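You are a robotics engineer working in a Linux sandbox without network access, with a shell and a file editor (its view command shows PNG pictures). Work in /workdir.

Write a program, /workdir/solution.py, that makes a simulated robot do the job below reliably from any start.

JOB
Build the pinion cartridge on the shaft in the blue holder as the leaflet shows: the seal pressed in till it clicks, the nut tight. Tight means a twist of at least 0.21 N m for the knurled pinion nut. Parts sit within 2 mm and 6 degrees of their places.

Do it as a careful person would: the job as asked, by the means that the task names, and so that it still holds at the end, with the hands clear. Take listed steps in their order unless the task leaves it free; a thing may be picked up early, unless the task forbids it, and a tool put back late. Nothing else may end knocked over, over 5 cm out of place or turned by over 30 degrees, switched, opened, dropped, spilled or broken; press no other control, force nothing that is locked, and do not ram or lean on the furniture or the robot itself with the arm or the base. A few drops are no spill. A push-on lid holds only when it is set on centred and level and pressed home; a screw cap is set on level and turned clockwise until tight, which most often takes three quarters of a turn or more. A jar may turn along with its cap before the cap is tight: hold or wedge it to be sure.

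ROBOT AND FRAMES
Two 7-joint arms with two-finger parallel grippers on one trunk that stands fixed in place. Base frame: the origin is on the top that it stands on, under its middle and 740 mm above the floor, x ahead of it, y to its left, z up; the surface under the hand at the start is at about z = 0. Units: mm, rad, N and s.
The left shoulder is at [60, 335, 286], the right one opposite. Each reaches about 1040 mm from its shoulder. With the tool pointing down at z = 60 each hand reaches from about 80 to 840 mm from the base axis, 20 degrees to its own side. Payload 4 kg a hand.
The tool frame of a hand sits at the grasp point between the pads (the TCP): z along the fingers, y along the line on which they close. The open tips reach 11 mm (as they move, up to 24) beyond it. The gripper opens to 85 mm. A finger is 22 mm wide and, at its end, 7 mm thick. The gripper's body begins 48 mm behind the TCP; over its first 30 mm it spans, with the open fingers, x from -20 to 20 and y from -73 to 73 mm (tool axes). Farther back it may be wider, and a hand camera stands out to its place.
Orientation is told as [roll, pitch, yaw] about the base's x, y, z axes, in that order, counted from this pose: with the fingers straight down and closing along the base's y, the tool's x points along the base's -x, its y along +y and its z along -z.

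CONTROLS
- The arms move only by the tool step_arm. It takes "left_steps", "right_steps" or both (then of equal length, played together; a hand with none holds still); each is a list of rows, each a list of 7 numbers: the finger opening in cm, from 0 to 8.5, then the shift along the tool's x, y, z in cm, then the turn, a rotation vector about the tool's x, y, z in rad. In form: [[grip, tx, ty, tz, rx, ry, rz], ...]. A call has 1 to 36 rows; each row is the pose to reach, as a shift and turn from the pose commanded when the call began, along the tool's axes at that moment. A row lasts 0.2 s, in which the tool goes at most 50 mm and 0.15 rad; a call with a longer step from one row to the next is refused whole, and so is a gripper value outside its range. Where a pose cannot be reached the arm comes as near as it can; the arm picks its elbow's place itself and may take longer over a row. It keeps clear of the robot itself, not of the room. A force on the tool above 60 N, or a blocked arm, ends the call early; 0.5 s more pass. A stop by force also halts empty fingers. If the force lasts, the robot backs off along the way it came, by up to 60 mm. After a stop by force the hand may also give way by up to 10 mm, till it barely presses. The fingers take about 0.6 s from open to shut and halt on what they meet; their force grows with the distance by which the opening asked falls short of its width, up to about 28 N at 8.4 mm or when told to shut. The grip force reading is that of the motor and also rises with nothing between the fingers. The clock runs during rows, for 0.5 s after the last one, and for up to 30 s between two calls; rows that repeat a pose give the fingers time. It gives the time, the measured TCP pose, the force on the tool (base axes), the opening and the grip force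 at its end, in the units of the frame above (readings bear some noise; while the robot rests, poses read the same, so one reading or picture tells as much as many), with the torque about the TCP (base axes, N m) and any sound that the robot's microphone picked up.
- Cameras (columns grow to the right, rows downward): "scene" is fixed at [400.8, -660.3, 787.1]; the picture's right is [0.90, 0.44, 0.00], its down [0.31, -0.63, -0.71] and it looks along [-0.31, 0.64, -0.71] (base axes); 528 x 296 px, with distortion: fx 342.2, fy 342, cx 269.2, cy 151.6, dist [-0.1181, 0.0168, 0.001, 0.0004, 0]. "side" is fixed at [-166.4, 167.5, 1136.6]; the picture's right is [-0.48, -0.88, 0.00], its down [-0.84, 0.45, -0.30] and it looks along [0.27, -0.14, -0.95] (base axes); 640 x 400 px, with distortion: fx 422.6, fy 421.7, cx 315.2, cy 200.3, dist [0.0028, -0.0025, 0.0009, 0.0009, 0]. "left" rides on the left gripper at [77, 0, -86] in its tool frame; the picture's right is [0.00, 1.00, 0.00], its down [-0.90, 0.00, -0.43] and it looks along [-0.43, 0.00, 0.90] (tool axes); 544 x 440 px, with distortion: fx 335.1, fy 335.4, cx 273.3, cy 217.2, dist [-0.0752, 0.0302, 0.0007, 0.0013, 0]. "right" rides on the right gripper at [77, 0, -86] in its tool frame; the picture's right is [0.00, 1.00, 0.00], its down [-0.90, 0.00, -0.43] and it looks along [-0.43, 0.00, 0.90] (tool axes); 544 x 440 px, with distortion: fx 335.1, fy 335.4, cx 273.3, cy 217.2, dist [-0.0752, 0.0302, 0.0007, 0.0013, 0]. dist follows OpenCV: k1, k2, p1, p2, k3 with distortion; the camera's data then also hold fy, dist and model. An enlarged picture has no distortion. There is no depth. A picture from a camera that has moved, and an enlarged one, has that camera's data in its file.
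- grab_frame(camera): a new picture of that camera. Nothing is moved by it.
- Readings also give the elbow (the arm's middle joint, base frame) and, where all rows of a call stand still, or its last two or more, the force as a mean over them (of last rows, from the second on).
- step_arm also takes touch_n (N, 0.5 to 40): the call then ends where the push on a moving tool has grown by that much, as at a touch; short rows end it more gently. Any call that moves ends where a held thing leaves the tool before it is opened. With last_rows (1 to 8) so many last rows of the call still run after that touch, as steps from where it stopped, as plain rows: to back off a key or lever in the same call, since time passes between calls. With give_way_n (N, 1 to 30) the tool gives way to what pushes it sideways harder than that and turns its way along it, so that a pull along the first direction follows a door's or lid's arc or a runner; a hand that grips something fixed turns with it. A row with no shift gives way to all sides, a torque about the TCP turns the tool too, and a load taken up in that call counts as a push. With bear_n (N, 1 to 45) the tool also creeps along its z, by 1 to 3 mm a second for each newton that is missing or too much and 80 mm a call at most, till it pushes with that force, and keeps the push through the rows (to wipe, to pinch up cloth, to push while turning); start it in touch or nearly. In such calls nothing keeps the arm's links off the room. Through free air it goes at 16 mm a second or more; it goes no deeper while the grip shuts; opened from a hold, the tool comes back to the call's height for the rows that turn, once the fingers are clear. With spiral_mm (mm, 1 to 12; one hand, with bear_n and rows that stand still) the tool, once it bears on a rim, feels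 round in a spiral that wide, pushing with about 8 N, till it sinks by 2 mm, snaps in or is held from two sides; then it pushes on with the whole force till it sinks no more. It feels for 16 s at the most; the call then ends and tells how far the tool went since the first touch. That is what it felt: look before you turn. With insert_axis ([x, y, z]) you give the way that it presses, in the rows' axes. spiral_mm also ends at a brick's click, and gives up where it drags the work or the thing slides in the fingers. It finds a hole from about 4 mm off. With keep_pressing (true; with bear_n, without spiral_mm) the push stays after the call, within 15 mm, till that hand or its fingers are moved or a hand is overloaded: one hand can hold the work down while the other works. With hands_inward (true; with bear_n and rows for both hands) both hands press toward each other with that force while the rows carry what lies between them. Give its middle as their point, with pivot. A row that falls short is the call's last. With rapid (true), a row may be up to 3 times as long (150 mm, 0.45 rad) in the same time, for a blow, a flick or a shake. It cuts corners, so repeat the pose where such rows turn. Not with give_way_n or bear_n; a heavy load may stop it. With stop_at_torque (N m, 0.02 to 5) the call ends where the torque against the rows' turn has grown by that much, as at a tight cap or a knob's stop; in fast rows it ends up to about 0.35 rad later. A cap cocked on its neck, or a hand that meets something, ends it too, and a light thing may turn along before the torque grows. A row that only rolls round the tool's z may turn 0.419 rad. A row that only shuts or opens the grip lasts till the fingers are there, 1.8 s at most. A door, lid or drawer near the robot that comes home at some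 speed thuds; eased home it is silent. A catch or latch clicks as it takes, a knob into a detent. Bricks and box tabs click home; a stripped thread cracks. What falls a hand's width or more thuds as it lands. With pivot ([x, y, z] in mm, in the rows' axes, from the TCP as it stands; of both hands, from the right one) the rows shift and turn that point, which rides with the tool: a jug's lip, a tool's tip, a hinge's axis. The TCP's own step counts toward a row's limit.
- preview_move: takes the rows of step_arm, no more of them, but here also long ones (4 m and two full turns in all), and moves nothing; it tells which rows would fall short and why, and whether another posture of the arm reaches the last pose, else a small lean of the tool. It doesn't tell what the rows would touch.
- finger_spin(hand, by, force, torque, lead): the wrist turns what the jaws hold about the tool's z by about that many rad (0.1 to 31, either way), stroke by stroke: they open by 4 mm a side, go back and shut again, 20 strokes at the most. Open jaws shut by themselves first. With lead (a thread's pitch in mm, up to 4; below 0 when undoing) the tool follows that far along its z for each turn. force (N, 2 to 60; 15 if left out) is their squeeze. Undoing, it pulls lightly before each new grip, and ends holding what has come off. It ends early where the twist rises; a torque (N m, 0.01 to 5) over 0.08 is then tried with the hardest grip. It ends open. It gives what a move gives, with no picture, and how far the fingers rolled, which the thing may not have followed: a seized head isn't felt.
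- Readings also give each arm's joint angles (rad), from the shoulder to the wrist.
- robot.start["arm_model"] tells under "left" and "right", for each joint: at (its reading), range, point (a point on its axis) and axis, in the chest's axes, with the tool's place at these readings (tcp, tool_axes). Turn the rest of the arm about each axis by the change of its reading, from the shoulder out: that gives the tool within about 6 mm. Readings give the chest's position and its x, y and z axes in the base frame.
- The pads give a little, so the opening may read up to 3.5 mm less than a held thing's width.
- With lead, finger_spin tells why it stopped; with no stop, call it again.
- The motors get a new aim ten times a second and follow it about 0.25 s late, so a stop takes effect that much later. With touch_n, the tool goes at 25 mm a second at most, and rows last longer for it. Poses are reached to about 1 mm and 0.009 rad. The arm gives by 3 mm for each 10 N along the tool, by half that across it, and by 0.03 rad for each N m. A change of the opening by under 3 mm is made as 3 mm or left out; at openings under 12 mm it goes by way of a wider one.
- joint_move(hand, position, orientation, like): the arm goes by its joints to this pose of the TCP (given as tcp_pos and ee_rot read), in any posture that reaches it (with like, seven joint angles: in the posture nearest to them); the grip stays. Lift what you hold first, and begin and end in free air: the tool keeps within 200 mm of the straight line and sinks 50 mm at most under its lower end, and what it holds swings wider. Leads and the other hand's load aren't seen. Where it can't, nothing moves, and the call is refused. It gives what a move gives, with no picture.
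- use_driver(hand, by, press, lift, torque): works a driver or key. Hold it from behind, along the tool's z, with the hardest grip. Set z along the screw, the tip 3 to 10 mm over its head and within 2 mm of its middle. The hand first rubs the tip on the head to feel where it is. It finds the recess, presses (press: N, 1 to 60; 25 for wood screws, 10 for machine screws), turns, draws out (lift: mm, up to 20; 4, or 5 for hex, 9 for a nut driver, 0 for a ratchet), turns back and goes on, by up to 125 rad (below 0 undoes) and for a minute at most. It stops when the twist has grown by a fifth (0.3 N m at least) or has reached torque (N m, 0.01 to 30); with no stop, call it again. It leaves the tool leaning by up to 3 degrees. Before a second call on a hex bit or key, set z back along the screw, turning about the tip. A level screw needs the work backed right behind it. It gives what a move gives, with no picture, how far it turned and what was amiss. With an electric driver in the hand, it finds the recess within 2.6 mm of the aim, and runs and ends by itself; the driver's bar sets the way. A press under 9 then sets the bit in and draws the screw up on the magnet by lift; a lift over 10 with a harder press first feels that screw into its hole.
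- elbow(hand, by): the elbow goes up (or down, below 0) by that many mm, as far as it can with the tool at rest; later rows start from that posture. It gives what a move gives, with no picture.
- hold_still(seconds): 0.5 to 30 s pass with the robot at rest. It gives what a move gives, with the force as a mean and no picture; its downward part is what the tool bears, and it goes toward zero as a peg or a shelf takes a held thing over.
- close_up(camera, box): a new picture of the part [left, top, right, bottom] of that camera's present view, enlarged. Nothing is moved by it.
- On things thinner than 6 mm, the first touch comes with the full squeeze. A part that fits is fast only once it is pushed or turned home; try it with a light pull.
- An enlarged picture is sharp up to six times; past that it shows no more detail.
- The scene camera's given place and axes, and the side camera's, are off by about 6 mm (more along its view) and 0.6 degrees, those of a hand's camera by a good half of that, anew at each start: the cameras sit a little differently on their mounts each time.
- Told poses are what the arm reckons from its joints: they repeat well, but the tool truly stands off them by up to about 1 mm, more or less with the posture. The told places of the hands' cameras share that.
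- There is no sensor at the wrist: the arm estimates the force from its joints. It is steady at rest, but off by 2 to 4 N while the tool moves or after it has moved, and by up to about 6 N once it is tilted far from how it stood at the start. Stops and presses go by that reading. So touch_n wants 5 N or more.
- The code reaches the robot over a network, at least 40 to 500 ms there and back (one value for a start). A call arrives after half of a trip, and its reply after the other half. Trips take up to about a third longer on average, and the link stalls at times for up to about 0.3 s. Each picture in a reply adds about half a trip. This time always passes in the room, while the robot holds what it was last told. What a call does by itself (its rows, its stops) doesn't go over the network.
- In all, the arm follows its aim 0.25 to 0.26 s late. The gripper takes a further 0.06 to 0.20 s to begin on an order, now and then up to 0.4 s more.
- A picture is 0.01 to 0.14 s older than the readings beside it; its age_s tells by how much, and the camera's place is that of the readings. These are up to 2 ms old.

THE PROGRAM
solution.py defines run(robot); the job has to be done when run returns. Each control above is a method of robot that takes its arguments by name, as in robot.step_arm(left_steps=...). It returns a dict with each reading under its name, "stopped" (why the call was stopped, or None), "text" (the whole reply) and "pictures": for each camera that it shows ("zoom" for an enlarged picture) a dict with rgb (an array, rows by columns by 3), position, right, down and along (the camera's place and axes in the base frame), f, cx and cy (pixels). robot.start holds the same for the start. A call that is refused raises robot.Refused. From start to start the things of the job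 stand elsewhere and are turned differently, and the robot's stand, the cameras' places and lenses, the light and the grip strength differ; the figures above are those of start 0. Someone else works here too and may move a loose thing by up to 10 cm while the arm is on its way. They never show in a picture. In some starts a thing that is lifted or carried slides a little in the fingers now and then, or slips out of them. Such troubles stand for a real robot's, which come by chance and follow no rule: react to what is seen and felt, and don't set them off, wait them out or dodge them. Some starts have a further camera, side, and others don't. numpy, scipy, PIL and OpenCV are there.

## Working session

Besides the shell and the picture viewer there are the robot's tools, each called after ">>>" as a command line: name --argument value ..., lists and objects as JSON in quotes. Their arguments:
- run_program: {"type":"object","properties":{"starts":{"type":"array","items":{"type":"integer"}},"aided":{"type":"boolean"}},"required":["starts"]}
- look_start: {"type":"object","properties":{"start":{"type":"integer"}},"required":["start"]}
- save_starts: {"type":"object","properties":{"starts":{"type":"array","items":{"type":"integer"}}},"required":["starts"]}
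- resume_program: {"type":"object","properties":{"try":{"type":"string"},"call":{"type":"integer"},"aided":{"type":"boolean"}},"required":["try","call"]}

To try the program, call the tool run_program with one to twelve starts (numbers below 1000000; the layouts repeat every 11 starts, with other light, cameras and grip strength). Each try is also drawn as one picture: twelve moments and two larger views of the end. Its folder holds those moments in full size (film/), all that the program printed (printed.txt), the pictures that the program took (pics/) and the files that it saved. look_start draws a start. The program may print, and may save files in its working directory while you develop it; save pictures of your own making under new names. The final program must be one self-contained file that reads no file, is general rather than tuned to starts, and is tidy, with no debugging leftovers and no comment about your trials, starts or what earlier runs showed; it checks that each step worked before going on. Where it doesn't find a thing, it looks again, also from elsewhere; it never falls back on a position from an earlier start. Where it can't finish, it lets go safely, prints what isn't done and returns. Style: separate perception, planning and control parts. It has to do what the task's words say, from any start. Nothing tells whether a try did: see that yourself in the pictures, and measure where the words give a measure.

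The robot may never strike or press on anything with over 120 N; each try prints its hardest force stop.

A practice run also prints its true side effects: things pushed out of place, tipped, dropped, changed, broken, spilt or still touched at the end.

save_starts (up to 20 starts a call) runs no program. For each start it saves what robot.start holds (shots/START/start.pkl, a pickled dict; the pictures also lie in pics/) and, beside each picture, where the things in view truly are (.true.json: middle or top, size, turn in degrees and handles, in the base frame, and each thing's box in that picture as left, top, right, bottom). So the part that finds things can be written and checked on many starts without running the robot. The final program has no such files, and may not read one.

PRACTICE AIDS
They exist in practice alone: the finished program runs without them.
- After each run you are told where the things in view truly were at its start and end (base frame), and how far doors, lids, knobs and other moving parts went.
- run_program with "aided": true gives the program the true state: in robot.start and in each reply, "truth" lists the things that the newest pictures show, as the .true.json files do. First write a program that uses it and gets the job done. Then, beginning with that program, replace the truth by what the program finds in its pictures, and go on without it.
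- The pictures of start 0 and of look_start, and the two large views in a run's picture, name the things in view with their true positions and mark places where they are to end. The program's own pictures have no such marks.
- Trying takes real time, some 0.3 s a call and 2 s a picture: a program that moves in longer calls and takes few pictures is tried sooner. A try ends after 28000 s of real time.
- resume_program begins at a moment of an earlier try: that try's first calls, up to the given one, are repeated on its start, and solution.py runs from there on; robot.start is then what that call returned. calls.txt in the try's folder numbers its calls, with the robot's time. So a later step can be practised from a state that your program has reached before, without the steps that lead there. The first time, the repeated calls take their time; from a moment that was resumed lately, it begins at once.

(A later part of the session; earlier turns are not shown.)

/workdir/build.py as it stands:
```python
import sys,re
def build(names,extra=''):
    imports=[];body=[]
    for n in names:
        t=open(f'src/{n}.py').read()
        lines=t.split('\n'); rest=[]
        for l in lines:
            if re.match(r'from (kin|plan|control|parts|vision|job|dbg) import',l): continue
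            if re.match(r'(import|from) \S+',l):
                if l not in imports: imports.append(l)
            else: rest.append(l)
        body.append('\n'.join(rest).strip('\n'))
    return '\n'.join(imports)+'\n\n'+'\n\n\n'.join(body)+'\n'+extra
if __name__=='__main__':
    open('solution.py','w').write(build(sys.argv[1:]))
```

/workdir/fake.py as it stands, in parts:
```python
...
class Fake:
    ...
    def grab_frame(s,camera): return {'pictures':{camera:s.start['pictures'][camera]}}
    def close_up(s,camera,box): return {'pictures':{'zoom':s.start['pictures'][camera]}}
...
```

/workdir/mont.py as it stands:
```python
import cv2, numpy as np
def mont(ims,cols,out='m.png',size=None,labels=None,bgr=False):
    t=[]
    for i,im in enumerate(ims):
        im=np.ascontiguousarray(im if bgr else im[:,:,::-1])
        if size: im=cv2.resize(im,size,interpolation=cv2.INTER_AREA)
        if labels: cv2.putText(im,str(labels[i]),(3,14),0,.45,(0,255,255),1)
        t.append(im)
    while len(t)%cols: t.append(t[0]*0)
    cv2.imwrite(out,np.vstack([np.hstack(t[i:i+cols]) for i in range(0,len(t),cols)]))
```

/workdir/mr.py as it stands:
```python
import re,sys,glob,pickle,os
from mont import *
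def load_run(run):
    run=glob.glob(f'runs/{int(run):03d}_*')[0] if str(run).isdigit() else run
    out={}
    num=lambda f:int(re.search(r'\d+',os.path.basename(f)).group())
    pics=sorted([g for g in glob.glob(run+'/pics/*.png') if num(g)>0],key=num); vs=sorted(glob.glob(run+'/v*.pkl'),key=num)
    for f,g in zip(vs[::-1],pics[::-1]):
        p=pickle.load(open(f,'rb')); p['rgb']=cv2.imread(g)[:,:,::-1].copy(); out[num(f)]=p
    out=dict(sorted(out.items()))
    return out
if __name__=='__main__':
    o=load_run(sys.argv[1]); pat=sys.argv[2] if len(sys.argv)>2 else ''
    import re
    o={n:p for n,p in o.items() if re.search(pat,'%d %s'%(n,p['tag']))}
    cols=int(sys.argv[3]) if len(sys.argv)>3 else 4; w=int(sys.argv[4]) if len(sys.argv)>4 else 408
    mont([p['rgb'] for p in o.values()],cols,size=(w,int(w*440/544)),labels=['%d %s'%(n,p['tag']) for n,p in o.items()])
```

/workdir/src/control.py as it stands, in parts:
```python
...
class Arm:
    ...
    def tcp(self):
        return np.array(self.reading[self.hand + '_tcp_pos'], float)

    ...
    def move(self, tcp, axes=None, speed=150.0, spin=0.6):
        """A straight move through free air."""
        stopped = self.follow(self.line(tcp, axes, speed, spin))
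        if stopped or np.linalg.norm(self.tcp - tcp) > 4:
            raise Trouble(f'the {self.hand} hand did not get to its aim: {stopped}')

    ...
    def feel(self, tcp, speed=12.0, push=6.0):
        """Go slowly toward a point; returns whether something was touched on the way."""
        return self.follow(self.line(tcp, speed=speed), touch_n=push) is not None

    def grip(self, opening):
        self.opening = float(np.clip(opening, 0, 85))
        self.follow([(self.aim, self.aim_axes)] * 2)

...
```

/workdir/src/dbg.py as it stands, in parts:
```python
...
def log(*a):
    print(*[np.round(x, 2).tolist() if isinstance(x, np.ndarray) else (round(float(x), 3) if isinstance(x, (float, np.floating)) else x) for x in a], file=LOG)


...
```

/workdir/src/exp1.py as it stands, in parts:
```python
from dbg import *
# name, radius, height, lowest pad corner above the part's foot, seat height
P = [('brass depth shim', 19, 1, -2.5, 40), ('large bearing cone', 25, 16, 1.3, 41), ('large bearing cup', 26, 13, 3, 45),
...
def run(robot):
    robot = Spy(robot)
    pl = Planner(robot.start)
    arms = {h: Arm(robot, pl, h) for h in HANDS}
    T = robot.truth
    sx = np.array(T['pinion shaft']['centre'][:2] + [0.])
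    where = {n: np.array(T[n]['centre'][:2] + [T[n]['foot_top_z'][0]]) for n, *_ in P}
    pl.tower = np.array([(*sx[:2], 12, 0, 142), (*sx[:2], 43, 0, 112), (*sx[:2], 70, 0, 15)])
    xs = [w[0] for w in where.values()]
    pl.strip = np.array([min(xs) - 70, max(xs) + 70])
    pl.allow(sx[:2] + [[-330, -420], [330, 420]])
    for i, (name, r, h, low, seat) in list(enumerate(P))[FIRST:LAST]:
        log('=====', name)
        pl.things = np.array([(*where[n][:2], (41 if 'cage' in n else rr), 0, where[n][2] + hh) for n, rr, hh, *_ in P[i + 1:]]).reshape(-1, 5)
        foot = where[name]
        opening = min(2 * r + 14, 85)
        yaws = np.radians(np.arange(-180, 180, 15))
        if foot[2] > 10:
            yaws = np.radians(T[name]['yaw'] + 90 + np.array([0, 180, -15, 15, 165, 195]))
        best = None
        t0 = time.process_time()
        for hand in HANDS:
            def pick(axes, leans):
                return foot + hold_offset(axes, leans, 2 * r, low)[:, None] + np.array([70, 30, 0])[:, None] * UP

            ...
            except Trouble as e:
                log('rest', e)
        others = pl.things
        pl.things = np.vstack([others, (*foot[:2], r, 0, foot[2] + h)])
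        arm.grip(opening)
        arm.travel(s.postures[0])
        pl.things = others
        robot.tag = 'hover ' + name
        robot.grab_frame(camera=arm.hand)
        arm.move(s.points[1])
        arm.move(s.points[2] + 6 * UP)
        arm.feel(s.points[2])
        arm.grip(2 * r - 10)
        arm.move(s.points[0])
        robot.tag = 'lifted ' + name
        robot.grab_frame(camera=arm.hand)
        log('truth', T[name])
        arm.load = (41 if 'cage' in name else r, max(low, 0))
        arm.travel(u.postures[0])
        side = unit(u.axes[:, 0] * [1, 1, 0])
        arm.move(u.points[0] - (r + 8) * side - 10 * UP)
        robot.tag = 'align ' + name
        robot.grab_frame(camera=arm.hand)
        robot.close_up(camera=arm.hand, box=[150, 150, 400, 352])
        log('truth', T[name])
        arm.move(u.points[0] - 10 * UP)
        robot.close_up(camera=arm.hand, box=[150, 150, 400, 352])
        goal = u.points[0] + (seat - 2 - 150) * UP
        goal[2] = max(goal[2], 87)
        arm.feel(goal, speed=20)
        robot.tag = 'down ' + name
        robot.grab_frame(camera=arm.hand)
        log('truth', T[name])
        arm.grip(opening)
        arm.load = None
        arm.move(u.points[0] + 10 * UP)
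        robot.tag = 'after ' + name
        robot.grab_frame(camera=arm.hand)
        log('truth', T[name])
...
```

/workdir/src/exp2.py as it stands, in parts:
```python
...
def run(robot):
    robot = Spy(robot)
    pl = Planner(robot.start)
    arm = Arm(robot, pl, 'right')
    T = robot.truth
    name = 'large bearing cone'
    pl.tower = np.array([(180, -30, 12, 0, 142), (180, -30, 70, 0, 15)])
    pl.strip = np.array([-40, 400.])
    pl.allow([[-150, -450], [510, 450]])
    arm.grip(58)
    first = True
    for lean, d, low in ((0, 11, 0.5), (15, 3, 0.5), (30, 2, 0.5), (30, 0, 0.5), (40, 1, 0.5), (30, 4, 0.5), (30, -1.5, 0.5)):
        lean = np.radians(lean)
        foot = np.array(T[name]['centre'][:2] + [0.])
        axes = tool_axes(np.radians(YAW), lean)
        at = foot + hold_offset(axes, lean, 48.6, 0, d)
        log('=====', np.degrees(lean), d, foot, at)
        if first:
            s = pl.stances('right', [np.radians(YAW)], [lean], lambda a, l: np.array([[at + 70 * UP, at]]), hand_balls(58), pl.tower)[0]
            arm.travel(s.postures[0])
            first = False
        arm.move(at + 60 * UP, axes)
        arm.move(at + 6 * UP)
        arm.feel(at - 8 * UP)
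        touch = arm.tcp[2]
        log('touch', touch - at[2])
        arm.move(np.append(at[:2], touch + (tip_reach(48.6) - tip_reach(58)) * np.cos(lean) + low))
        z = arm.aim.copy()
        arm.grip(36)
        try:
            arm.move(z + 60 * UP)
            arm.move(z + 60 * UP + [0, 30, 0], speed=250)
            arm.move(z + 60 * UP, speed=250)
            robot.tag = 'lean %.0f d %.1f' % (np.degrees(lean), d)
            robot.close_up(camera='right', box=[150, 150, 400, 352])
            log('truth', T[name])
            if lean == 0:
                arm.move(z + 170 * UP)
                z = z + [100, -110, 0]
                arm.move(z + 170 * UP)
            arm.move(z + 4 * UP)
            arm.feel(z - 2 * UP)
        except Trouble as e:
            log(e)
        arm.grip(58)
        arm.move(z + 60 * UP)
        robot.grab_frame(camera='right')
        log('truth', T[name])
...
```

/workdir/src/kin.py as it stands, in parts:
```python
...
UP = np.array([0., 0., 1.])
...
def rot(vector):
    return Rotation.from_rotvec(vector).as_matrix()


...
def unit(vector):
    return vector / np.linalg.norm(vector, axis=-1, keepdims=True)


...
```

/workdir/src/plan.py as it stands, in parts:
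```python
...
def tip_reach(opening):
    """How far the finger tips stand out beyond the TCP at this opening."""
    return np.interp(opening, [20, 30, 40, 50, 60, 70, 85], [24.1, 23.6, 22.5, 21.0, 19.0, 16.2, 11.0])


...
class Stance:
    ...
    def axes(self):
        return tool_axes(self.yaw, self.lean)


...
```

```bash
cd /workdir && sed -i "s/^YAW = .*/YAW = 160/; s/(180, -30, 70, 0, 15)/(180, -30, 52, 0, 15)/" src/exp2.py; python3 build.py kin plan control dbg exp2; python3 fake.py 0 2>&1 | tail -2
```

```text
        ~~~~~~~~~~~~~~~~~~~~~~~~~~~~~~~~~~~~~~~~~~~~~~~~~~~~~~~~~~~~~~~~~~~~~~~~~~~~~~~~~~~~~~~~~~~~~~~~~~~~~~~~~~~~~~~~~~~~~^^^
IndexError: list index out of range
```

```bash
cd /workdir && sed -i "s/^YAW = .*/YAW = 230/" src/exp2.py; python3 build.py kin plan control dbg exp2; python3 fake.py 0 2>&1 | tail -2
```

```text
FAKE: unreachable right [197.  51.  77.] [3.01026218e-13] [[ 1.91  0.67  0.53  2.59 -0.19 -0.61 -0.51]]
ok
```

>>> run_program --starts '[0]' --aided true

```text
start 0: the program ran to its end; ended at 96 s after 87 calls; force stops 0; side effects: none; picture: runs/014_start0/film.png
truly, at the start (base frame, mm): brass depth shim middle [57.0, 237.0, 16.0], turned -101.0 degrees; large bearing cone middle [201.0, 56.0, 8.0], turned -56.0 degrees; large bearing cup middle [142.0, 145.0, 7.0], turned -68.0 degrees; black spacer sleeve middle [163.0, 240.0, 11.0], turned -126.0 degrees; red bearing cage middle [319.0, 92.0, 30.0], turned -87.0 degrees; small bearing cup middle [164.0, -121.0, 6.0], turned -93.0 degrees; small bearing cone middle [151.0, -262.0, 8.0], turned -102.0 degrees; black oil slinger middle [45.0, 176.0, 16.0], turned -101.0 degrees; splined drive flange middle [255.0, -227.0, 13.0], turned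 -62.0 degrees; pinion washer middle [33.0, 119.0, 17.0], turned -101.0 degrees; green oil seal middle [90.0, -81.0, 6.0], turned -75.0 degrees; knurled pinion nut middle [158.0, -329.0, 8.0], turned -62.0 degrees; pinion leaflet middle [514.0, -67.0, 133.0], turned -84.0 degrees; pinion shaft middle [180.0, -30.0, 70.0], turned -90.0 degrees; white tray middle [305.0, 585.0, 13.0], turned -90.0 degrees
truly, at the end (base frame, mm): brass depth shim middle [57.0, 237.0, 16.0], turned -101.0 degrees; large bearing cone middle [244.0, 150.0, 8.0], turned -64.0 degrees; large bearing cup middle [142.0, 145.0, 7.0], turned -68.0 degrees; black spacer sleeve middle [163.0, 240.0, 11.0], turned -126.0 degrees; red bearing cage middle [319.0, 92.0, 30.0], turned -87.0 degrees; small bearing cup middle [164.0, -121.0, 6.0], turned -93.0 degrees; small bearing cone middle [151.0, -262.0, 8.0], turned -102.0 degrees; black oil slinger middle [45.0, 176.0, 16.0], turned -101.0 degrees; splined drive flange middle [255.0, -227.0, 13.0], turned -62.0 degrees; pinion washer middle [33.0, 119.0, 17.0], turned -101.0 degrees; green oil seal middle [90.0, -81.0, 6.0], turned -75.0 degrees; knurled pinion nut middle [158.0, -329.0, 8.0], turned -62.0 degrees; pinion shaft middle [180.0, -30.0, 70.0], turned -90.0 degrees; shim board middle [45.0, 176.0, 8.0], turned -101.0 degrees; pinion leaflet middle [514.0, -67.0, 133.0], turned -84.0 degrees; white tray middle [305.0, 585.0, 13.0], turned -90.0 degrees
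```

```bash
cd /workdir && grep -E "===|truth|^touch |left the" runs/014_start0/log.txt | cut -c1-200; grep -E "w [34]" runs/014_start0/log.txt | awk 'NR%6==1' | cut -c1-200;  python3 mr.py 14 'lean' 7 270
```

```text
===== 0.0 11 [201.0, 56.0, 0.0] [201.0, 56.0, 21.21]
touch 5.49
truth {'name': 'large bearing cone', 'centre': [219.0, 153.0, 8.0], 'size': [50.0, 50.0, 16.0], 'yaw': -60.0, 'tilt': 0, 'foot_top_z': [0.0, 16.0]}
truth {'name': 'large bearing cone', 'centre': [219.0, 153.0, 8.0], 'size': [50.0, 50.0, 16.0], 'yaw': -60.0, 'tilt': 0, 'foot_top_z': [0.0, 16.0]}
===== 15.0 3 [219.0, 153.0, 0.0] [220.37, 154.64, 23.33]
touch -2.734
truth {'name': 'large bearing cone', 'centre': [225.0, 155.0, 8.0], 'size': [50.0, 50.0, 16.0], 'yaw': -60.0, 'tilt': 0, 'foot_top_z': [0.0, 16.0]}
===== 30.0 2 [225.0, 155.0, 0.0] [223.02, 152.64, 23.87]
touch -3.268
truth {'name': 'large bearing cone', 'centre': [228.0, 155.0, 64.0], 'size': [50.0, 50.0, 16.0], 'yaw': -62.0, 'tilt': 0, 'foot_top_z': [56.0, 73.0]}
truth {'name': 'large bearing cone', 'centre': [229.0, 155.0, 8.0], 'size': [50.0, 50.0, 16.0], 'yaw': -62.0, 'tilt': 0, 'foot_top_z': [0.0, 16.0]}
===== 30.0 0 [229.0, 155.0, 0.0] [228.31, 154.17, 23.87]
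touch -3.068
truth {'name': 'large bearing cone', 'centre': [231.0, 154.0, 64.0], 'size': [50.0, 50.0, 16.0], 'yaw': -63.0, 'tilt': 1, 'foot_top_z': [56.0, 72.0]}
truth {'name': 'large bearing cone', 'centre': [232.0, 154.0, 8.0], 'size': [50.0, 50.0, 16.0], 'yaw': -63.0, 'tilt': 0, 'foot_top_z': [0.0, 16.0]}
===== 40.0 1 [232.0, 154.0, 0.0] [228.01, 149.25, 23.32]
touch -3.318
   61 step_arm right  t 71.0 [228.4, 148.7, 81.3] [-0.005, 0.698, -2.271] F [-1.5, -0.7, 0.1] M [0.11, -0.05, -0.02] w 36.3 0.3 stopped in row 2 (right hand): the held thing left the tool; the command
the right hand did not get to its aim: stopped in row 2 (right hand): the held thing left the tool; the commanded pose is now the measured one
truth {'name': 'large bearing cone', 'centre': [241.0, 157.0, 8.0], 'size': [50.0, 50.0, 16.0], 'yaw': -63.0, 'tilt': 0, 'foot_top_z': [0.0, 16.0]}
===== 30.0 4 [241.0, 157.0, 0.0] [237.74, 153.11, 23.87]
touch -2.968
truth {'name': 'large bearing cone', 'centre': [244.0, 156.0, 64.0], 'size': [50.0, 50.0, 16.0], 'yaw': -63.0, 'tilt': 0, 'foot_top_z': [56.0, 72.0]}
truth {'name': 'large bearing cone', 'centre': [244.0, 157.0, 8.0], 'size': [50.0, 50.0, 16.0], 'yaw': -63.0, 'tilt': 0, 'foot_top_z': [0.0, 16.0]}
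===== 30.0 -1.5 [244.0, 157.0, 0.0] [244.27, 157.32, 23.87]
touch -3.068
   84 step_arm right  t 94.0 [243.6, 155.3, 79.5] [-0.003, 0.522, -2.27] F [-1.7, 2.2, 0.5] M [-0.3, -0.08, -0.21] w 31.8 0.1 stopped in row 2 (right hand): the held thing left the tool; the commanded
the right hand did not get to its aim: stopped in row 2 (right hand): the held thing left the tool; the commanded pose is now the measured one
truth {'name': 'large bearing cone', 'centre': [244.0, 150.0, 8.0], 'size': [50.0, 50.0, 16.0], 'yaw': -64.0, 'tilt': 0, 'foot_top_z': [0.0, 16.0]}
   5 step_arm right {'touch_n': 6.0} t 12.7 [200.7, 56.4, 26.7] [0.0, -0.003, -2.263] F [-0.3, -0.4, -0.9] M [-0.05, 0.02, -0.04] w 58.5 0.1 stopped in row 3 (right hand): the force on the tool change
   13 step_arm right  t 20.6 [301.2, -54.4, 199.1] [-0.002, 0.0, -2.267] F [-1.7, -0.2, -0.6] M [-0.09, -0.31, -0.18] w 36.3 0.0 
   33 step_arm right  t 44.1 [223.6, 152.2, 78.8] [0.004, 0.526, -2.264] F [-0.7, -0.1, -1.2] M [-0.11, -0.18, -0.07] w 42.9 18.9 
   47 step_arm right  t 57.5 [229.3, 154.1, 83.3] [-0.002, 0.522, -2.27] F [-1.1, 0.9, -1.7] M [-0.16, -0.25, 0.05] w 43.3 22.4 
   61 step_arm right  t 71.0 [228.4, 148.7, 81.3] [-0.005, 0.698, -2.271] F [-1.5, -0.7, 0.1] M [0.11, -0.05, -0.02] w 36.3 0.3 stopped in row 2 (right hand): the held thing left the tool; the command
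   75 step_arm right {'touch_n': 6.0} t 84.4 [238.0, 152.9, 26.6] [-0.005, 0.525, -2.272] F [-1.6, -0.1, 1.7] M [-0.15, -0.15, -0.07] w 42.5 16.4 stopped in row 3 (right hand): the force on the tool c
```

```bash
cd /workdir && head -32 runs/014_start0/log.txt | cut -c1-180; sed -n 40,50p runs/014_start0/log.txt | cut -c1-180
```

```text
   1 step_arm right  t 1.2 [376.9, 5.2, 326.8] [-0.003, -0.002, -0.002] F [0.0, -0.1, 0.1] M [0.01, 0.01, 0.01] w 58.5 0.0 
===== 0.0 11 [201.0, 56.0, 0.0] [201.0, 56.0, 21.21]
   2 joint_move right  t 9.7 [200.8, 55.5, 91.6] [0.0, -0.002, -2.265] F [-0.9, 0.6, 0.5] M [-0.27, -0.23, 0.04] w 58.5 0.1 
   3 step_arm right  t 10.5 [201.0, 55.9, 80.9] [0.0, -0.004, -2.265] F [-1.2, 0.1, 0.4] M [-0.17, -0.33, -0.05] w 58.5 0.1 
   4 step_arm right  t 11.5 [200.9, 56.2, 27.1] [-0.002, -0.003, -2.263] F [0.1, -0.6, -1.3] M [-0.07, 0.04, 0.04] w 58.5 0.2 
   5 step_arm right {'touch_n': 6.0} t 12.7 [200.7, 56.4, 26.7] [0.0, -0.003, -2.263] F [-0.3, -0.4, -0.9] M [-0.05, 0.02, -0.04] w 58.5 0.1 stopped in row 3 (right hand): the forc
touch 5.49
   6 step_arm right  t 13.5 [200.9, 56.2, 28.7] [-0.002, -0.002, -2.263] F [0.1, -0.8, -2.0] M [-0.04, 0.01, -0.09] w 58.5 0.1 
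   7 step_arm right  t 14.8 [200.9, 56.2, 28.7] [-0.002, -0.002, -2.273] F [-0.2, -0.9, -1.7] M [-0.04, -0.06, -0.09] w 36.3 0.0 
   8 step_arm right  t 15.8 [201.1, 55.9, 88.9] [-0.002, 0.0, -2.274] F [-1.5, 0.3, -0.1] M [-0.07, -0.31, -0.05] w 36.3 0.1 
   9 step_arm right  t 16.6 [200.8, 86.0, 88.0] [0.0, -0.002, -2.265] F [-0.1, -0.1, 0.5] M [0.06, -0.14, -0.05] w 36.3 0.0 
   10 step_arm right  t 17.4 [200.7, 55.6, 89.1] [-0.002, 0.002, -2.265] F [-0.1, 1.5, 1.1] M [-0.34, 0.11, -0.21] w 36.3 0.1 
   11 close_up {'camera': 'right', 'box': [150, 150, 400, 352]} lean 0 d 11.0
truth {'name': 'large bearing cone', 'centre': [219.0, 153.0, 8.0], 'size': [50.0, 50.0, 16.0], 'yaw': -60.0, 'tilt': 0, 'foot_top_z': [0.0, 16.0]}
   12 step_arm right  t 19.1 [200.9, 56.2, 199.3] [0.0, 0.002, -2.267] F [-0.6, -0.7, 0.2] M [-0.04, -0.12, -0.09] w 36.3 0.0 
   13 step_arm right  t 20.6 [301.2, -54.4, 199.1] [-0.002, 0.0, -2.267] F [-1.7, -0.2, -0.6] M [-0.09, -0.31, -0.18] w 36.3 0.0 
   14 step_arm right  t 22.4 [300.6, -54.3, 32.6] [-0.004, -0.003, -2.266] F [-0.7, -1.0, 0.3] M [0.11, -0.04, 0.09] w 36.3 0.0 
   15 step_arm right {'touch_n': 6.0} t 23.6 [300.5, -54.3, 26.9] [-0.004, -0.002, -2.266] F [-0.4, -0.3, 0.4] M [-0.01, -0.08, 0.09] w 36.3 0.0 
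   16 step_arm right  t 24.8 [301.4, -54.0, 26.9] [-0.004, -0.002, -2.266] F [-1.0, -0.4, 0.2] M [-0.02, -0.16, 0.07] w 58.5 0.0 
   17 step_arm right  t 26.0 [301.6, -54.4, 89.2] [-0.002, 0.0, -2.266] F [-1.8, -0.8, -1.3] M [0.06, -0.36, -0.15] w 58.5 0.1 
   18 grab_frame {'camera': 'right'} lean 0 d 11.0
truth {'name': 'large bearing cone', 'centre': [219.0, 153.0, 8.0], 'size': [50.0, 50.0, 16.0], 'yaw': -60.0, 'tilt': 0, 'foot_top_z': [0.0, 16.0]}
===== 15.0 3 [219.0, 153.0, 0.0] [220.37, 154.64, 23.33]
   19 step_arm right  t 28.3 [220.1, 154.8, 83.2] [0.005, 0.26, -2.271] F [-0.9, -0.2, -1.7] M [0.09, -0.24, -0.01] w 58.5 0.0 
   20 step_arm right  t 29.2 [220.0, 154.6, 28.6] [0.002, 0.26, -2.271] F [-1.5, 0.2, 1.2] M [-0.02, -0.1, -0.01] w 58.5 0.0 
   21 step_arm right {'touch_n': 6.0} t 31.1 [220.0, 154.7, 20.6] [0.002, 0.26, -2.269] F [-1.3, -0.2, 2.4] M [-0.05, -0.06, -0.11] w 58.5 0.1 stopped in row 6 (right hand): the fo
touch -2.734
   22 step_arm right  t 31.9 [220.2, 154.8, 22.6] [0.002, 0.26, -2.271] F [-1.4, 0.3, 0.9] M [-0.08, -0.15, -0.21] w 58.5 0.1 
   23 step_arm right  t 33.6 [220.2, 156.2, 26.5] [-0.004, 0.265, -2.271] F [-2.1, 0.7, 7.4] M [0.0, -0.06, -0.33] w 43.3 21.9 
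   24 step_arm right  t 34.8 [220.6, 153.4, 78.7] [0.0, 0.264, -2.269] F [-1.4, 0.5, -0.2] M [-0.16, -0.18, -0.02] w 43.3 21.7 
the right hand did not get to its aim: None
   25 step_arm right  t 36.0 [220.6, 153.5, 79.0] [-0.002, 0.264, -2.271] F [-1.7, 0.7, 0.9] M [-0.19, -0.23, -0.04] w 58.8 0.0 
touch -3.268
   31 step_arm right  t 41.8 [223.2, 152.4, 22.7] [0.001, 0.525, -2.266] F [0.8, 0.1, -0.9] M [0.09, -0.07, 0.06] w 58.8 0.0 
   32 step_arm right  t 43.1 [223.4, 153.3, 26.4] [0.0, 0.531, -2.267] F [-0.7, -1.9, 5.8] M [0.07, -0.19, 0.0] w 42.9 18.9 
   33 step_arm right  t 44.1 [223.6, 152.2, 78.8] [0.004, 0.526, -2.264] F [-0.7, -0.1, -1.2] M [-0.11, -0.18, -0.07] w 42.9 18.9 
   34 step_arm right  t 44.9 [223.4, 182.3, 82.2] [0.005, 0.526, -2.264] F [-1.0, -1.1, -1.1] M [0.14, -0.31, 0.11] w 42.9 18.5 
   35 step_arm right  t 45.7 [223.2, 152.9, 83.8] [0.002, 0.527, -2.265] F [-1.3, -0.4, -3.0] M [0.21, -0.19, -0.03] w 42.9 18.2 
   36 close_up {'camera': 'right', 'box': [150, 150, 400, 352]} lean 30 d 2.0
truth {'name': 'large bearing cone', 'centre': [228.0, 155.0, 64.0], 'size': [50.0, 50.0, 16.0], 'yaw': -62.0, 'tilt': 0, 'foot_top_z': [56.0, 73.0]}
   37 step_arm right  t 46.8 [223.8, 152.9, 26.9] [0.002, 0.525, -2.267] F [0.3, -0.6, -0.6] M [0.04, -0.04, 0.25] w 42.9 19.2 
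   38 step_arm right {'touch_n': 6.0} t 47.9 [223.7, 153.2, 26.7] [0.002, 0.525, -2.265] F [-0.4, -0.7, 0.2] M [0.01, -0.15, 0.15] w 42.9 18.8 stopped in row 3 (right hand): the fo
   39 step_arm right  t 49.1 [223.8, 153.2, 26.7] [0.002, 0.525, -2.265] F [0.0, -0.5, -0.1] M [0.0, -0.12, 0.16] w 58.5 0.0 
```

View /workdir/m.png

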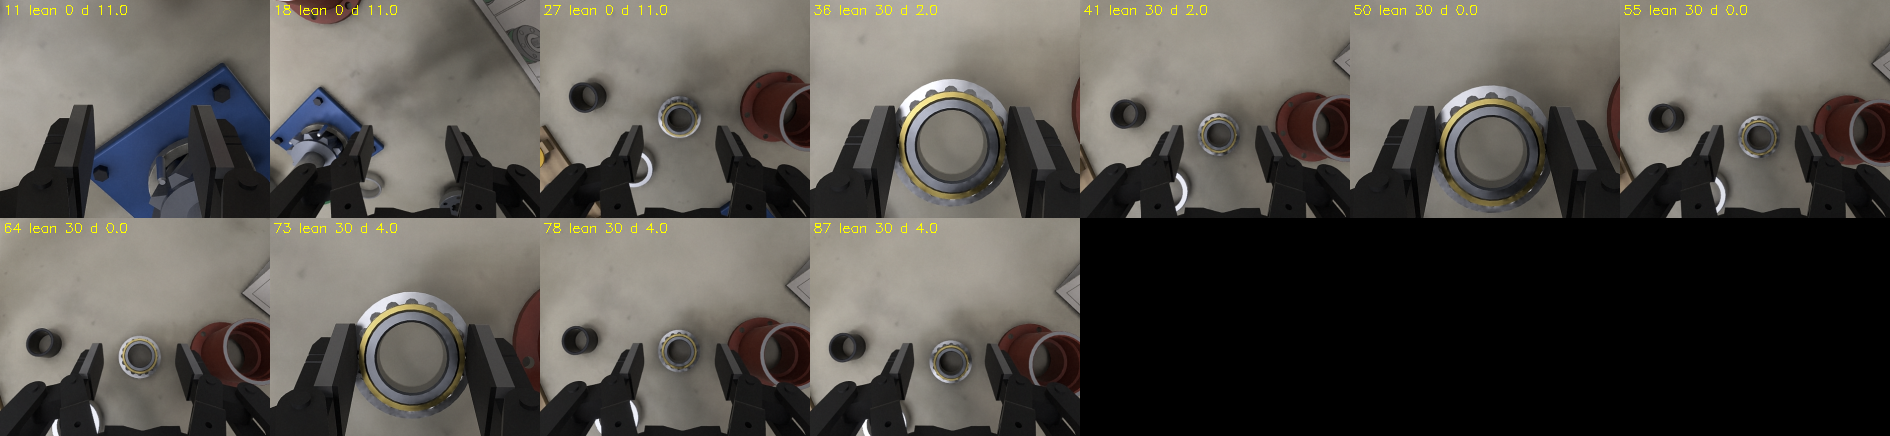

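```bash
cd /workdir && python3 - <<'E'
t=open('src/exp2.py').read()
t=t.replace("((0, 11, 0.5), (15, 3, 0.5), (30, 2, 0.5), (30, 0, 0.5), (40, 1, 0.5), (30, 4, 0.5), (30, -1.5, 0.5))","((0, 11, 5), (0, 11, 5), (0, 11, 0.3), (15, 10, 4), (30, 8, 4), (30, 6, 4), (40, 8, 4), (40, 6, 4), (30, 10, 4))")
t=t.replace("48.6","44").replace("arm.grip(36)","arm.grip(28)").replace("""            if lean == 0:
                arm.move(z + 170 * UP)
                z = z + [100, -110, 0]
                arm.move(z + 170 * UP)
""","")
t=t.replace("""        arm.move(at + 60 * UP, axes)
""","""        arm.move(at + 60 * UP, axes)
        robot.grab_frame(camera='right')
        if np.linalg.norm(foot[:2] - T[name]['centre'][:2]) > 3:
            continue
""").replace("arm.grip(58)\n        arm.move(z + 60 * UP)\n        robot.grab_frame(camera='right')\n        log('truth', T[name])","arm.grip(58)\n        arm.move(z + 60 * UP)\n        robot.grab_frame(camera='right')")
open('src/exp2.py','w').write(t)
t=open('src/control.py').read()
t=t.replace("np.linalg.norm(self.tcp - tcp) > 4:","np.linalg.norm(self.tcp - tcp) > 6:")
open('src/control.py','w').write(t)
E
python3 build.py kin plan control dbg exp2; python3 fake.py 0 2>&1 | tail -1
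```

```text
ok
```

>>> run_program --starts '[0]' --aided true

```text
start 0: the program crashed; ended at 95 s after 95 calls; force stops 0; side effects: pc pinion is still touched; picture: runs/015_start0/film.png
truly, at the start (base frame, mm): brass depth shim middle [57.0, 237.0, 16.0], turned -101.0 degrees; large bearing cone middle [201.0, 56.0, 8.0], turned -56.0 degrees; large bearing cup middle [142.0, 145.0, 7.0], turned -68.0 degrees; black spacer sleeve middle [163.0, 240.0, 11.0], turned -126.0 degrees; red bearing cage middle [319.0, 92.0, 30.0], turned -87.0 degrees; small bearing cup middle [164.0, -121.0, 6.0], turned -93.0 degrees; small bearing cone middle [151.0, -262.0, 8.0], turned -102.0 degrees; black oil slinger middle [45.0, 176.0, 16.0], turned -101.0 degrees; splined drive flange middle [255.0, -227.0, 13.0], turned -62.0 degrees; pinion washer middle [33.0, 119.0, 17.0], turned -101.0 degrees; green oil seal middle [90.0, -81.0, 6.0], turned -75.0 degrees; knurled pinion nut middle [158.0, -329.0, 8.0], turned -62.0 degrees; pinion leaflet middle [514.0, -67.0, 133.0], turned -84.0 degrees; pinion shaft middle [180.0, -30.0, 70.0], turned -90.0 degrees; white tray middle [305.0, 585.0, 13.0], turned -90.0 degrees
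truly, at the end (base frame, mm): brass depth shim middle [57.0, 237.0, 16.0], turned -101.0 degrees; large bearing cone middle [211.0, 56.0, 8.0], turned -53.0 degrees; large bearing cup middle [142.0, 145.0, 7.0], turned -68.0 degrees; black spacer sleeve middle [163.0, 240.0, 11.0], turned -126.0 degrees; red bearing cage middle [319.0, 92.0, 30.0], turned -87.0 degrees; small bearing cup middle [164.0, -121.0, 6.0], turned -93.0 degrees; small bearing cone middle [151.0, -262.0, 8.0], turned -102.0 degrees; black oil slinger middle [45.0, 176.0, 16.0], turned -101.0 degrees; splined drive flange middle [255.0, -227.0, 13.0], turned -62.0 degrees; pinion washer middle [33.0, 119.0, 17.0], turned -101.0 degrees; green oil seal middle [90.0, -81.0, 6.0], turned -75.0 degrees; knurled pinion nut middle [158.0, -329.0, 8.0], turned -62.0 degrees; pinion shaft middle [184.0, -25.0, 72.0], turned -92.0 degrees; shim board middle [45.0, 176.0, 8.0], turned -101.0 degrees; pinion leaflet middle [514.0, -67.0, 133.0], turned -84.0 degrees; white tray middle [305.0, 585.0, 13.0], turned -90.0 degrees
Traceback (most recent call last):
  File "solution.py", line 522, in run
    arm.move(at + 6 * UP)
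    ~~~~~~~~^^^^^^^^^^^^^
  File "solution.py", line 411, in move
    raise Trouble(f'the {self.hand} hand did not get to its aim: {stopped}')
<run_path>.Trouble: the right hand did not get to its aim: None
```

```bash
cd /workdir && grep -E "===|truth|^touch |left the" runs/015_start0/log.txt | cut -c1-200; grep -E "w [234]" runs/015_start0/log.txt | awk 'NR%6==1 || NR%6==2' | cut -c1-150
```

```text
===== 0.0 11 [201.0, 56.0, 0.0] [201.0, 56.0, 21.9]
touch 4.8
   8 step_arm right  t 15.4 [201.6, 57.3, 38.9] [-0.007, 0.007, -2.265] F [-1.1, 0.0, -1.8] M [-0.15, -0.21, -0.13] w 28.5 0.0 stopped in row 2 (right hand): the held thing left the tool; the commande
truth {'name': 'large bearing cone', 'centre': [201.0, 57.0, 8.0], 'size': [50.0, 50.0, 16.0], 'yaw': -55.0, 'tilt': 0, 'foot_top_z': [0.0, 16.0]}
===== 0.0 11 [201.0, 57.0, 0.0] [201.0, 57.0, 21.9]
touch -2.9
truth {'name': 'large bearing cone', 'centre': [202.0, 56.0, 68.0], 'size': [50.0, 50.0, 16.0], 'yaw': -55.0, 'tilt': 0, 'foot_top_z': [60.0, 76.0]}
===== 0.0 11 [202.0, 57.0, 0.0] [202.0, 57.0, 21.9]
touch 4.4
truth {'name': 'large bearing cone', 'centre': [202.0, 56.0, 68.0], 'size': [50.0, 50.0, 16.0], 'yaw': -54.0, 'tilt': 0, 'foot_top_z': [59.0, 76.0]}
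===== 15.0 10 [203.0, 56.0, 0.0] [199.76, 52.14, 24.0]
touch 4.999
   53 step_arm right  t 55.7 [200.0, 52.7, 37.7] [-0.007, 0.272, -2.262] F [1.0, -0.2, 1.3] M [-0.06, 0.23, 0.01] w 31.1 0.0 stopped in row 2 (right hand): the held thing left the tool; the commanded 
truth {'name': 'large bearing cone', 'centre': [207.0, 59.0, 8.0], 'size': [50.0, 50.0, 16.0], 'yaw': -53.0, 'tilt': 0, 'foot_top_z': [0.0, 16.0]}
===== 30.0 8 [207.0, 59.0, 0.0] [200.94, 51.78, 24.47]
touch -3.566
truth {'name': 'large bearing cone', 'centre': [209.0, 57.0, 68.0], 'size': [50.0, 50.0, 16.0], 'yaw': -53.0, 'tilt': 1, 'foot_top_z': [59.0, 76.0]}
===== 30.0 6 [209.0, 58.0, 0.0] [204.23, 52.31, 24.47]
touch -3.466
truth {'name': 'large bearing cone', 'centre': [210.0, 56.0, 67.0], 'size': [50.0, 50.0, 16.0], 'yaw': -53.0, 'tilt': 1, 'foot_top_z': [59.0, 76.0]}
===== 40.0 8 [211.0, 56.0, 0.0] [202.23, 45.54, 23.85]
   6 step_arm right {'touch_n': 6.0} t 12.8 [201.0, 56.1, 26.7] [0.002, -0.004, -2.265] F [-0.3, 0.0, 0.2] M [-0.09, 0.09, -0.08] w 58.5 0.3 stopped i
   8 step_arm right  t 15.4 [201.6, 57.3, 38.9] [-0.007, 0.007, -2.265] F [-1.1, 0.0, -1.8] M [-0.15, -0.21, -0.13] w 28.5 0.0 stopped in row 2 (right
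   14 step_arm right {'touch_n': 6.0} t 20.2 [201.4, 57.2, 39.0] [-0.005, 0.005, -2.265] F [-0.7, -0.9, 2.0] M [-0.13, -0.14, 0.01] w 28.5 0.1 stopped
   23 step_arm right  t 28.6 [201.0, 56.6, 26.8] [-0.005, 0.007, -2.265] F [-1.9, 0.1, -1.1] M [-0.14, -0.19, -0.22] w 42.5 27.6 
   29 step_arm right {'touch_n': 6.0} t 33.7 [201.3, 57.2, 26.8] [-0.005, 0.007, -2.265] F [-1.8, -1.0, -0.2] M [0.07, -0.27, -0.05] w 42.5 27.7 stopp
   36 step_arm right {'touch_n': 6.0} t 39.3 [201.9, 57.2, 26.3] [-0.005, 0.007, -2.265] F [-0.2, -0.7, -0.1] M [0.11, -0.16, -0.01] w 58.1 0.1 stoppe
   43 step_arm right  t 45.3 [202.0, 56.4, 33.0] [-0.006, 0.007, -2.265] F [-0.6, 0.1, -2.0] M [-0.04, -0.05, 0.1] w 41.1 28.2 
   44 step_arm right {'touch_n': 6.0} t 46.8 [202.3, 56.6, 29.5] [-0.006, 0.007, -2.265] F [-0.1, -0.6, -0.5] M [0.0, 0.08, 0.09] w 41.1 28.0 stopped 
   56 step_arm right  t 58.3 [200.1, 52.4, 96.4] [-0.007, 0.276, -2.262] F [-0.9, 0.1, -1.2] M [-0.1, -0.07, 0.05] w 27.8 0.1 
   58 step_arm right  t 59.4 [199.6, 52.4, 40.2] [-0.007, 0.274, -2.26] F [-1.2, 0.7, 0.9] M [-0.24, -0.13, 0.05] w 27.8 0.0 
   71 step_arm right  t 72.4 [201.1, 50.7, 87.8] [0.002, 0.525, -2.271] F [-0.2, 0.0, -1.6] M [-0.03, 0.06, -0.04] w 41.1 27.7 
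   73 step_arm right  t 73.5 [199.7, 51.1, 30.5] [0.005, 0.518, -2.269] F [-1.6, 2.1, 0.9] M [-0.36, 0.02, -0.03] w 41.1 27.8 
   86 step_arm right  t 86.5 [203.4, 51.5, 87.1] [-0.001, 0.527, -2.272] F [-2.1, -0.6, -0.5] M [0.0, -0.19, -0.05] w 42.2 28.2 
   88 step_arm right  t 87.6 [204.3, 51.1, 30.3] [0.005, 0.518, -2.271] F [-1.8, 1.3, 0.5] M [-0.2, -0.23, 0.12] w 42.2 27.6 
```

```bash
cd /workdir && python3 - <<'E'
t=open('src/exp1.py').read()
a=t.index("# name, radius"); b=t.index("def run")
t=t[:a]+'''# name, radius, height, lowest contact above the part's foot, seat height
P = [('brass depth shim', 19, 1, -2, 38), ('large bearing cone', 25, 16, 4, 39), ('large bearing cup', 26, 13, 6, 43),
     ('black spacer sleeve', 16.5, 22, 10, 55), ('red bearing cage', 29.5, 59, 42, 43), ('small bearing cup', 23.5, 12, 7.5, 78),
     ('small bearing cone', 22.5, 15, 10.5, 77), ('black oil slinger', 21, 2, -1.5, 92), ('green oil seal', 28, 13, 6, 94),
     ('splined drive flange', 28, 25, 17, 94), ('pinion washer', 15, 3, -1, 119), ('knurled pinion nut', 16, 16, 5, 122)]


def hold_offset(axes, leans, width, low):
    """TCP relative to the foot of the part."""
    tan = np.maximum(np.abs(np.tan(leans)), 1e-6)
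    d = np.clip(4.0 / tan, 5, 11 * np.cos(leans))
    if low != 4:
        low = low - d * tan
    else:
        width = 43
    s = np.where(leans >= 0, 1., -1.)
    flat = unit(axes[:, :, 0] * [1, 1, 0])
    return (low + 0 * d)[:, None] * UP - (s * d)[:, None] * flat + s[:, None] * 11 * axes[:, :, 0] - tip_reach(width) * axes[:, :, 2]


def holder_posts(c, yaw=0.0):
    local = np.array([(0, 0, 50, 0, 9)] + [(sx * x, sy * y, r, 0, 14) for sx in (-1, 1) for sy in (-1, 1) for x, y, r in ((41, 41, 11), (36, 22, 15), (22, 36, 15))], float)
    local[:, :2] = local[:, :2] @ rot(yaw * UP)[:2, :2].T + c[:2]
    return local


'''+t[b:]
t=t.replace("pl.tower = np.array([(*sx[:2], 12, 0, 142), (*sx[:2], 43, 0, 112), (*sx[:2], 70, 0, 15)])","pass")
t=t.replace("        foot = where[name]\n","""        foot = where[name]
        pl.tower = np.vstack([[(*sx[:2], 13, 0, 136), (*sx[:2], 38, 0, 42 if i < 2 else 58)], holder_posts(sx)] + ([[(*sx[:2], 42, 0, 56), (*sx[:2], 30, 0, 125)]] if i > 4 else []))
""")
t=t.replace("        arm.move(s.points[1])\n","""        now = np.array(T[name]['centre'][:2] + [foot[2]])
        if np.linalg.norm(now - foot) > 2:
            log('MOVED', now)
            s.points = s.points + now - foot
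            arm.move(s.points[0])
        arm.move(s.points[1])
""").replace("arm.grip(2 * r - 10)","arm.grip(2 * r - 18)")
t=t.replace("goal[2] = max(goal[2], 87)","if u.lean < 0.45:\n            goal[2] = max(goal[2], 87)")
t=t.replace("        arm.feel(goal, speed=20)\n","        arm.feel(goal, speed=20)\n        log('foot at', arm.tcp[2] - u.points[0][2] + 150)\n")
t=t.replace("robot.close_up(camera=arm.hand, box=[150, 150, 400, 352])\n        goal","goal")
t=t.replace("""        robot.grab_frame(camera=arm.hand)
        robot.close_up(camera=arm.hand, box=[150, 150, 400, 352])""","""        robot.close_up(camera=arm.hand, box=[120, 120, 425, 367])""")
t=t.replace("""'after ' + name
        robot.grab_frame(camera=arm.hand)""","""'after ' + name
        robot.close_up(camera=arm.hand, box=[170, 190, 375, 356])""")
t=t.replace("""'down ' + name
        robot.grab_frame(camera=arm.hand)""","""'down ' + name
        robot.close_up(camera=arm.hand, box=[120, 120, 425, 367])""")
t=t.replace("""        robot.tag = 'lifted ' + name
        robot.grab_frame(camera=arm.hand)
        log('truth', T[name])
""","").replace("log('truth', T[name])","log('truth', robot.tag, [T[name][k] for k in ('centre', 'yaw', 'tilt', 'foot_top_z')])")
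open('src/exp1.py','w').write(t)
E
python3 build.py kin plan control dbg exp1; python3 fake.py 0 2>&1 | tail -5; grep plan /tmp/fake/log.txt
```

```text
ok
plan right 2.155 [-26.0, -15.0] [1.29, 0.76, 0.0, 1.58, -0.72, 0.85, 1.9] [0.75, 0.41, 0.0, 2.0, -0.5, 1.09, 2.45] 0.567
plan right 1.143 [105.0, 120.0] [1.39, 0.83, 0.0, 1.43, 0.22, 1.36, -2.8] [1.48, 0.51, 0.0, 1.77, 0.3, 1.31, -2.67] 1.112
plan right 0.25 [165.0, 150.0] [1.71, 0.79, 0.0, 1.56, 0.55, 1.09, -2.3] [1.62, 0.41, 0.0, 1.98, 0.49, 1.11, -2.44] 0.937
plan right 0.416 [-150.0, 150.0] [1.65, 0.72, -0.0, 1.68, 0.81, 0.67, -1.76] [1.63, 0.4, 0.0, 1.97, 0.48, 1.13, -2.43] 0.813
plan right 0.264 [150.0, 135.0] [1.34, 0.72, 0.0, 1.56, 0.57, 1.1, -2.18] [1.55, 0.41, 0.0, 1.83, 0.38, 1.31, -2.51] 1.269
plan left 1.579 [-45.0, -30.0] [1.2, 0.94, 0.0, 1.19, -0.2, 1.5, 2.79] [1.03, 0.64, 0.0, 1.52, -0.25, 1.44, 2.72] 0.961
plan left 0.417 [45.0, 45.0] [1.16, 0.77, -0.0, 1.57, -0.75, 0.75, 1.75] [0.8, 0.32, 0.0, 2.1, -0.72, 0.85, 2.08] 0.73
plan right 1.989 [4.0, 0.0] [1.29, 0.8, 0.0, 1.49, -0.55, 1.11, 2.23] [0.81, 0.47, 0.0, 1.89, -0.4, 1.19, 2.56] 0.581
plan left 1.846 [-120.0, -120.0] [1.66, 0.84, 0.0, 1.43, 0.22, 1.35, -2.81] [1.49, 0.63, 0.0, 1.57, 0.29, 1.4, -2.65] 0.72
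```

>>> run_program --starts '[0]' --aided true

```text
start 0: the program ran to its end; ended at 286 s after 177 calls; force stops 0; side effects: none; picture: runs/016_start0/film.png
truly, at the start (base frame, mm): brass depth shim middle [57.0, 237.0, 16.0], turned -101.0 degrees; large bearing cone middle [201.0, 56.0, 8.0], turned -56.0 degrees; large bearing cup middle [142.0, 145.0, 7.0], turned -68.0 degrees; black spacer sleeve middle [163.0, 240.0, 11.0], turned -126.0 degrees; red bearing cage middle [319.0, 92.0, 30.0], turned -87.0 degrees; small bearing cup middle [164.0, -121.0, 6.0], turned -93.0 degrees; small bearing cone middle [151.0, -262.0, 8.0], turned -102.0 degrees; black oil slinger middle [45.0, 176.0, 16.0], turned -101.0 degrees; splined drive flange middle [255.0, -227.0, 13.0], turned -62.0 degrees; pinion washer middle [33.0, 119.0, 17.0], turned -101.0 degrees; green oil seal middle [90.0, -81.0, 6.0], turned -75.0 degrees; knurled pinion nut middle [158.0, -329.0, 8.0], turned -62.0 degrees; pinion leaflet middle [514.0, -67.0, 133.0], turned -84.0 degrees; pinion shaft middle [180.0, -30.0, 70.0], turned -90.0 degrees; white tray middle [305.0, 585.0, 13.0], turned -90.0 degrees
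truly, at the end (base frame, mm): brass depth shim middle [179.0, -30.0, 39.0], turned -90.0 degrees; large bearing cone middle [180.0, -30.0, 47.0], turned -41.0 degrees; large bearing cup middle [180.0, -29.0, 49.0], turned -85.0 degrees; black spacer sleeve middle [180.0, -30.0, 66.0], turned 173.0 degrees; red bearing cage middle [181.0, -29.0, 74.0], turned -102.0 degrees; small bearing cup middle [181.0, -28.0, 84.0], turned -79.0 degrees; small bearing cone middle [129.0, -191.0, 8.0], turned -106.0 degrees; black oil slinger middle [178.0, -30.0, 113.0], turned -106.0 degrees; splined drive flange middle [255.0, -227.0, 13.0], turned -62.0 degrees; pinion washer middle [33.0, 119.0, 17.0], turned -101.0 degrees; green oil seal middle [175.0, -32.0, 119.0], turned -79.0 degrees; knurled pinion nut middle [158.0, -329.0, 8.0], turned -62.0 degrees; pinion shaft middle [180.0, -30.0, 70.0], turned -90.0 degrees; shim board middle [45.0, 176.0, 8.0], turned -101.0 degrees; pinion leaflet middle [514.0, -67.0, 133.0], turned -84.0 degrees
```

```bash
cd /workdir && grep -E "===|truth|^foot|left the|MOVED|stopped|REF|rest" runs/016_start0/log.txt | cut -c1-200; python3 mr.py 16 'align|down|after' 6 320
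```

```text
===== brass depth shim
truth align brass depth shim [[205.0, -37.0, 140.0], -90.0, 1, [139.0, 142.0]]
   14 step_arm right {'touch_n': 6.0} t 21.4 [188.9, -32.3, 63.1] [0.0, 0.529, -0.262] F [-1.9, -1.9, 0.8] M [0.16, -0.39, -0.17] w 36.6 28.1 stopped in row 26 (right hand): the force on the tool chan
foot at 43.924
truth down brass depth shim [[179.0, -30.0, 45.0], -90.0, 1, [44.0, 46.0]]
truth after brass depth shim [[179.0, -30.0, 39.0], -90.0, 0, [38.0, 39.0]]
===== large bearing cone
truth align large bearing cone [[162.0, -2.0, 148.0], -41.0, 1, [139.0, 156.0]]
   34 step_arm right {'touch_n': 6.0} t 63.2 [175.9, -22.3, 68.1] [0.002, 0.524, 2.096] F [-1.3, 0.4, 2.4] M [0.05, -0.12, 0.06] w 41.4 26.0 stopped in row 26 (right hand): the force on the tool chang
foot at 39.504
truth down large bearing cone [[179.0, -31.0, 47.0], -41.0, 1, [39.0, 56.0]]
truth after large bearing cone [[179.0, -31.0, 47.0], -41.0, 0, [39.0, 55.0]]
===== large bearing cup
truth align large bearing cup [[149.0, -15.0, 145.0], -84.0, 0, [139.0, 152.0]]
   52 step_arm right {'touch_n': 6.0} t 86.7 [173.3, -25.9, 68.0] [0.0, 0.522, 2.615] F [-2.3, -1.0, 2.0] M [0.07, -0.18, 0.09] w 51.1 28.3 stopped in row 25 (right hand): the force on the tool change
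foot at 42.66
truth down large bearing cup [[180.0, -32.0, 49.0], -84.0, 0, [42.0, 55.0]]
truth after large bearing cup [[180.0, -31.0, 49.0], -84.0, 0, [42.0, 55.0]]
===== black spacer sleeve
truth align black spacer sleeve [[159.0, -20.0, 149.0], 173.0, 0, [138.0, 160.0]]
   71 step_arm right {'touch_n': 6.0} t 112.1 [172.0, -24.1, 87.9] [0.0, 0.522, 2.62] F [-2.5, 2.8, 2.3] M [-0.04, -0.22, 0.08] w 32.6 27.7 stopped in row 22 (right hand): the force on the tool change
foot at 56.248
truth down black spacer sleeve [[180.0, -31.0, 66.0], 173.0, 0, [55.0, 77.0]]
truth after black spacer sleeve [[180.0, -31.0, 66.0], 172.0, 0, [55.0, 77.0]]
===== red bearing cage
truth align red bearing cage [[152.0, -5.0, 168.0], -102.0, 0, [138.0, 198.0]]
   90 step_arm right {'touch_n': 6.0} t 137.2 [175.4, -25.0, 105.5] [0.0, 0.524, 2.356] F [-1.8, -0.4, -0.6] M [0.1, -0.13, -0.04] w 58.1 27.8 stopped in row 25 (right hand): the force on the tool cha
foot at 45.372
truth down red bearing cage [[179.0, -31.0, 74.0], -102.0, 0, [44.0, 104.0]]
truth after red bearing cage [[179.0, -32.0, 74.0], -102.0, 0, [44.0, 103.0]]
===== small bearing cup
truth align small bearing cup [[207.0, -45.0, 146.0], -78.0, 0, [140.0, 152.0]]
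   112 step_arm left {'touch_n': 6.0} t 184.2 [187.0, -34.6, 127.5] [0.003, 0.522, -0.52] F [-1.9, 0.3, -0.8] M [-0.07, 0.17, 0.11] w 46.6 27.7 stopped in row 12 (left hand): the force on the tool cha
foot at 99.924
truth down small bearing cup [[180.0, -30.0, 106.0], -78.0, 0, [100.0, 112.0]]
truth after small bearing cup [[179.0, -31.0, 84.0], -79.0, 0, [78.0, 90.0]]
===== small bearing cone
truth align small bearing cone [[129.0, -191.0, 8.0], -106.0, 0, [0.0, 15.0]]
   131 step_arm left {'touch_n': 6.0} t 207.6 [186.2, -24.0, 121.7] [0.002, 0.522, 0.784] F [-0.6, 0.3, 0.7] M [0.16, -0.12, 0.12] w 26.6 0.1 stopped in row 15 (left hand): the force on the tool chang
foot at 90.864
truth down small bearing cone [[129.0, -191.0, 8.0], -106.0, 0, [0.0, 15.0]]
truth after small bearing cone [[129.0, -191.0, 8.0], -106.0, 0, [0.0, 15.0]]
===== black oil slinger
truth align black oil slinger [[207.0, -30.0, 140.0], -105.0, 1, [139.0, 141.0]]
   152 step_arm right {'touch_n': 6.0} t 246.2 [188.1, -29.7, 136.2] [-0.002, 0.522, 0.0] F [-1.1, -0.5, 0.2] M [-0.14, -0.27, -0.09] w 40.3 28.0 stopped in row 8 (right hand): the force on the tool c
foot at 116.974
truth down black oil slinger [[178.0, -30.0, 117.0], -105.0, 2, [116.0, 119.0]]
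truth after black oil slinger [[178.0, -30.0, 113.0], -104.0, 30, [100.0, 126.0]]
===== green oil seal
truth align green oil seal [[161.0, -62.0, 146.0], -75.0, 0, [139.0, 152.0]]
   173 step_arm left {'touch_n': 6.0} t 283.4 [177.0, -35.9, 143.1] [0.002, 0.524, -2.093] F [-0.2, 0.6, -0.4] M [-0.11, 0.17, -0.25] w 53.6 27.7 stopped in row 7 (left hand): the force on the tool ch
foot at 118.453
truth down green oil seal [[180.0, -31.0, 126.0], -75.0, 4, [117.0, 135.0]]
truth after green oil seal [[175.0, -32.0, 119.0], -79.0, 31, [97.0, 142.0]]
```

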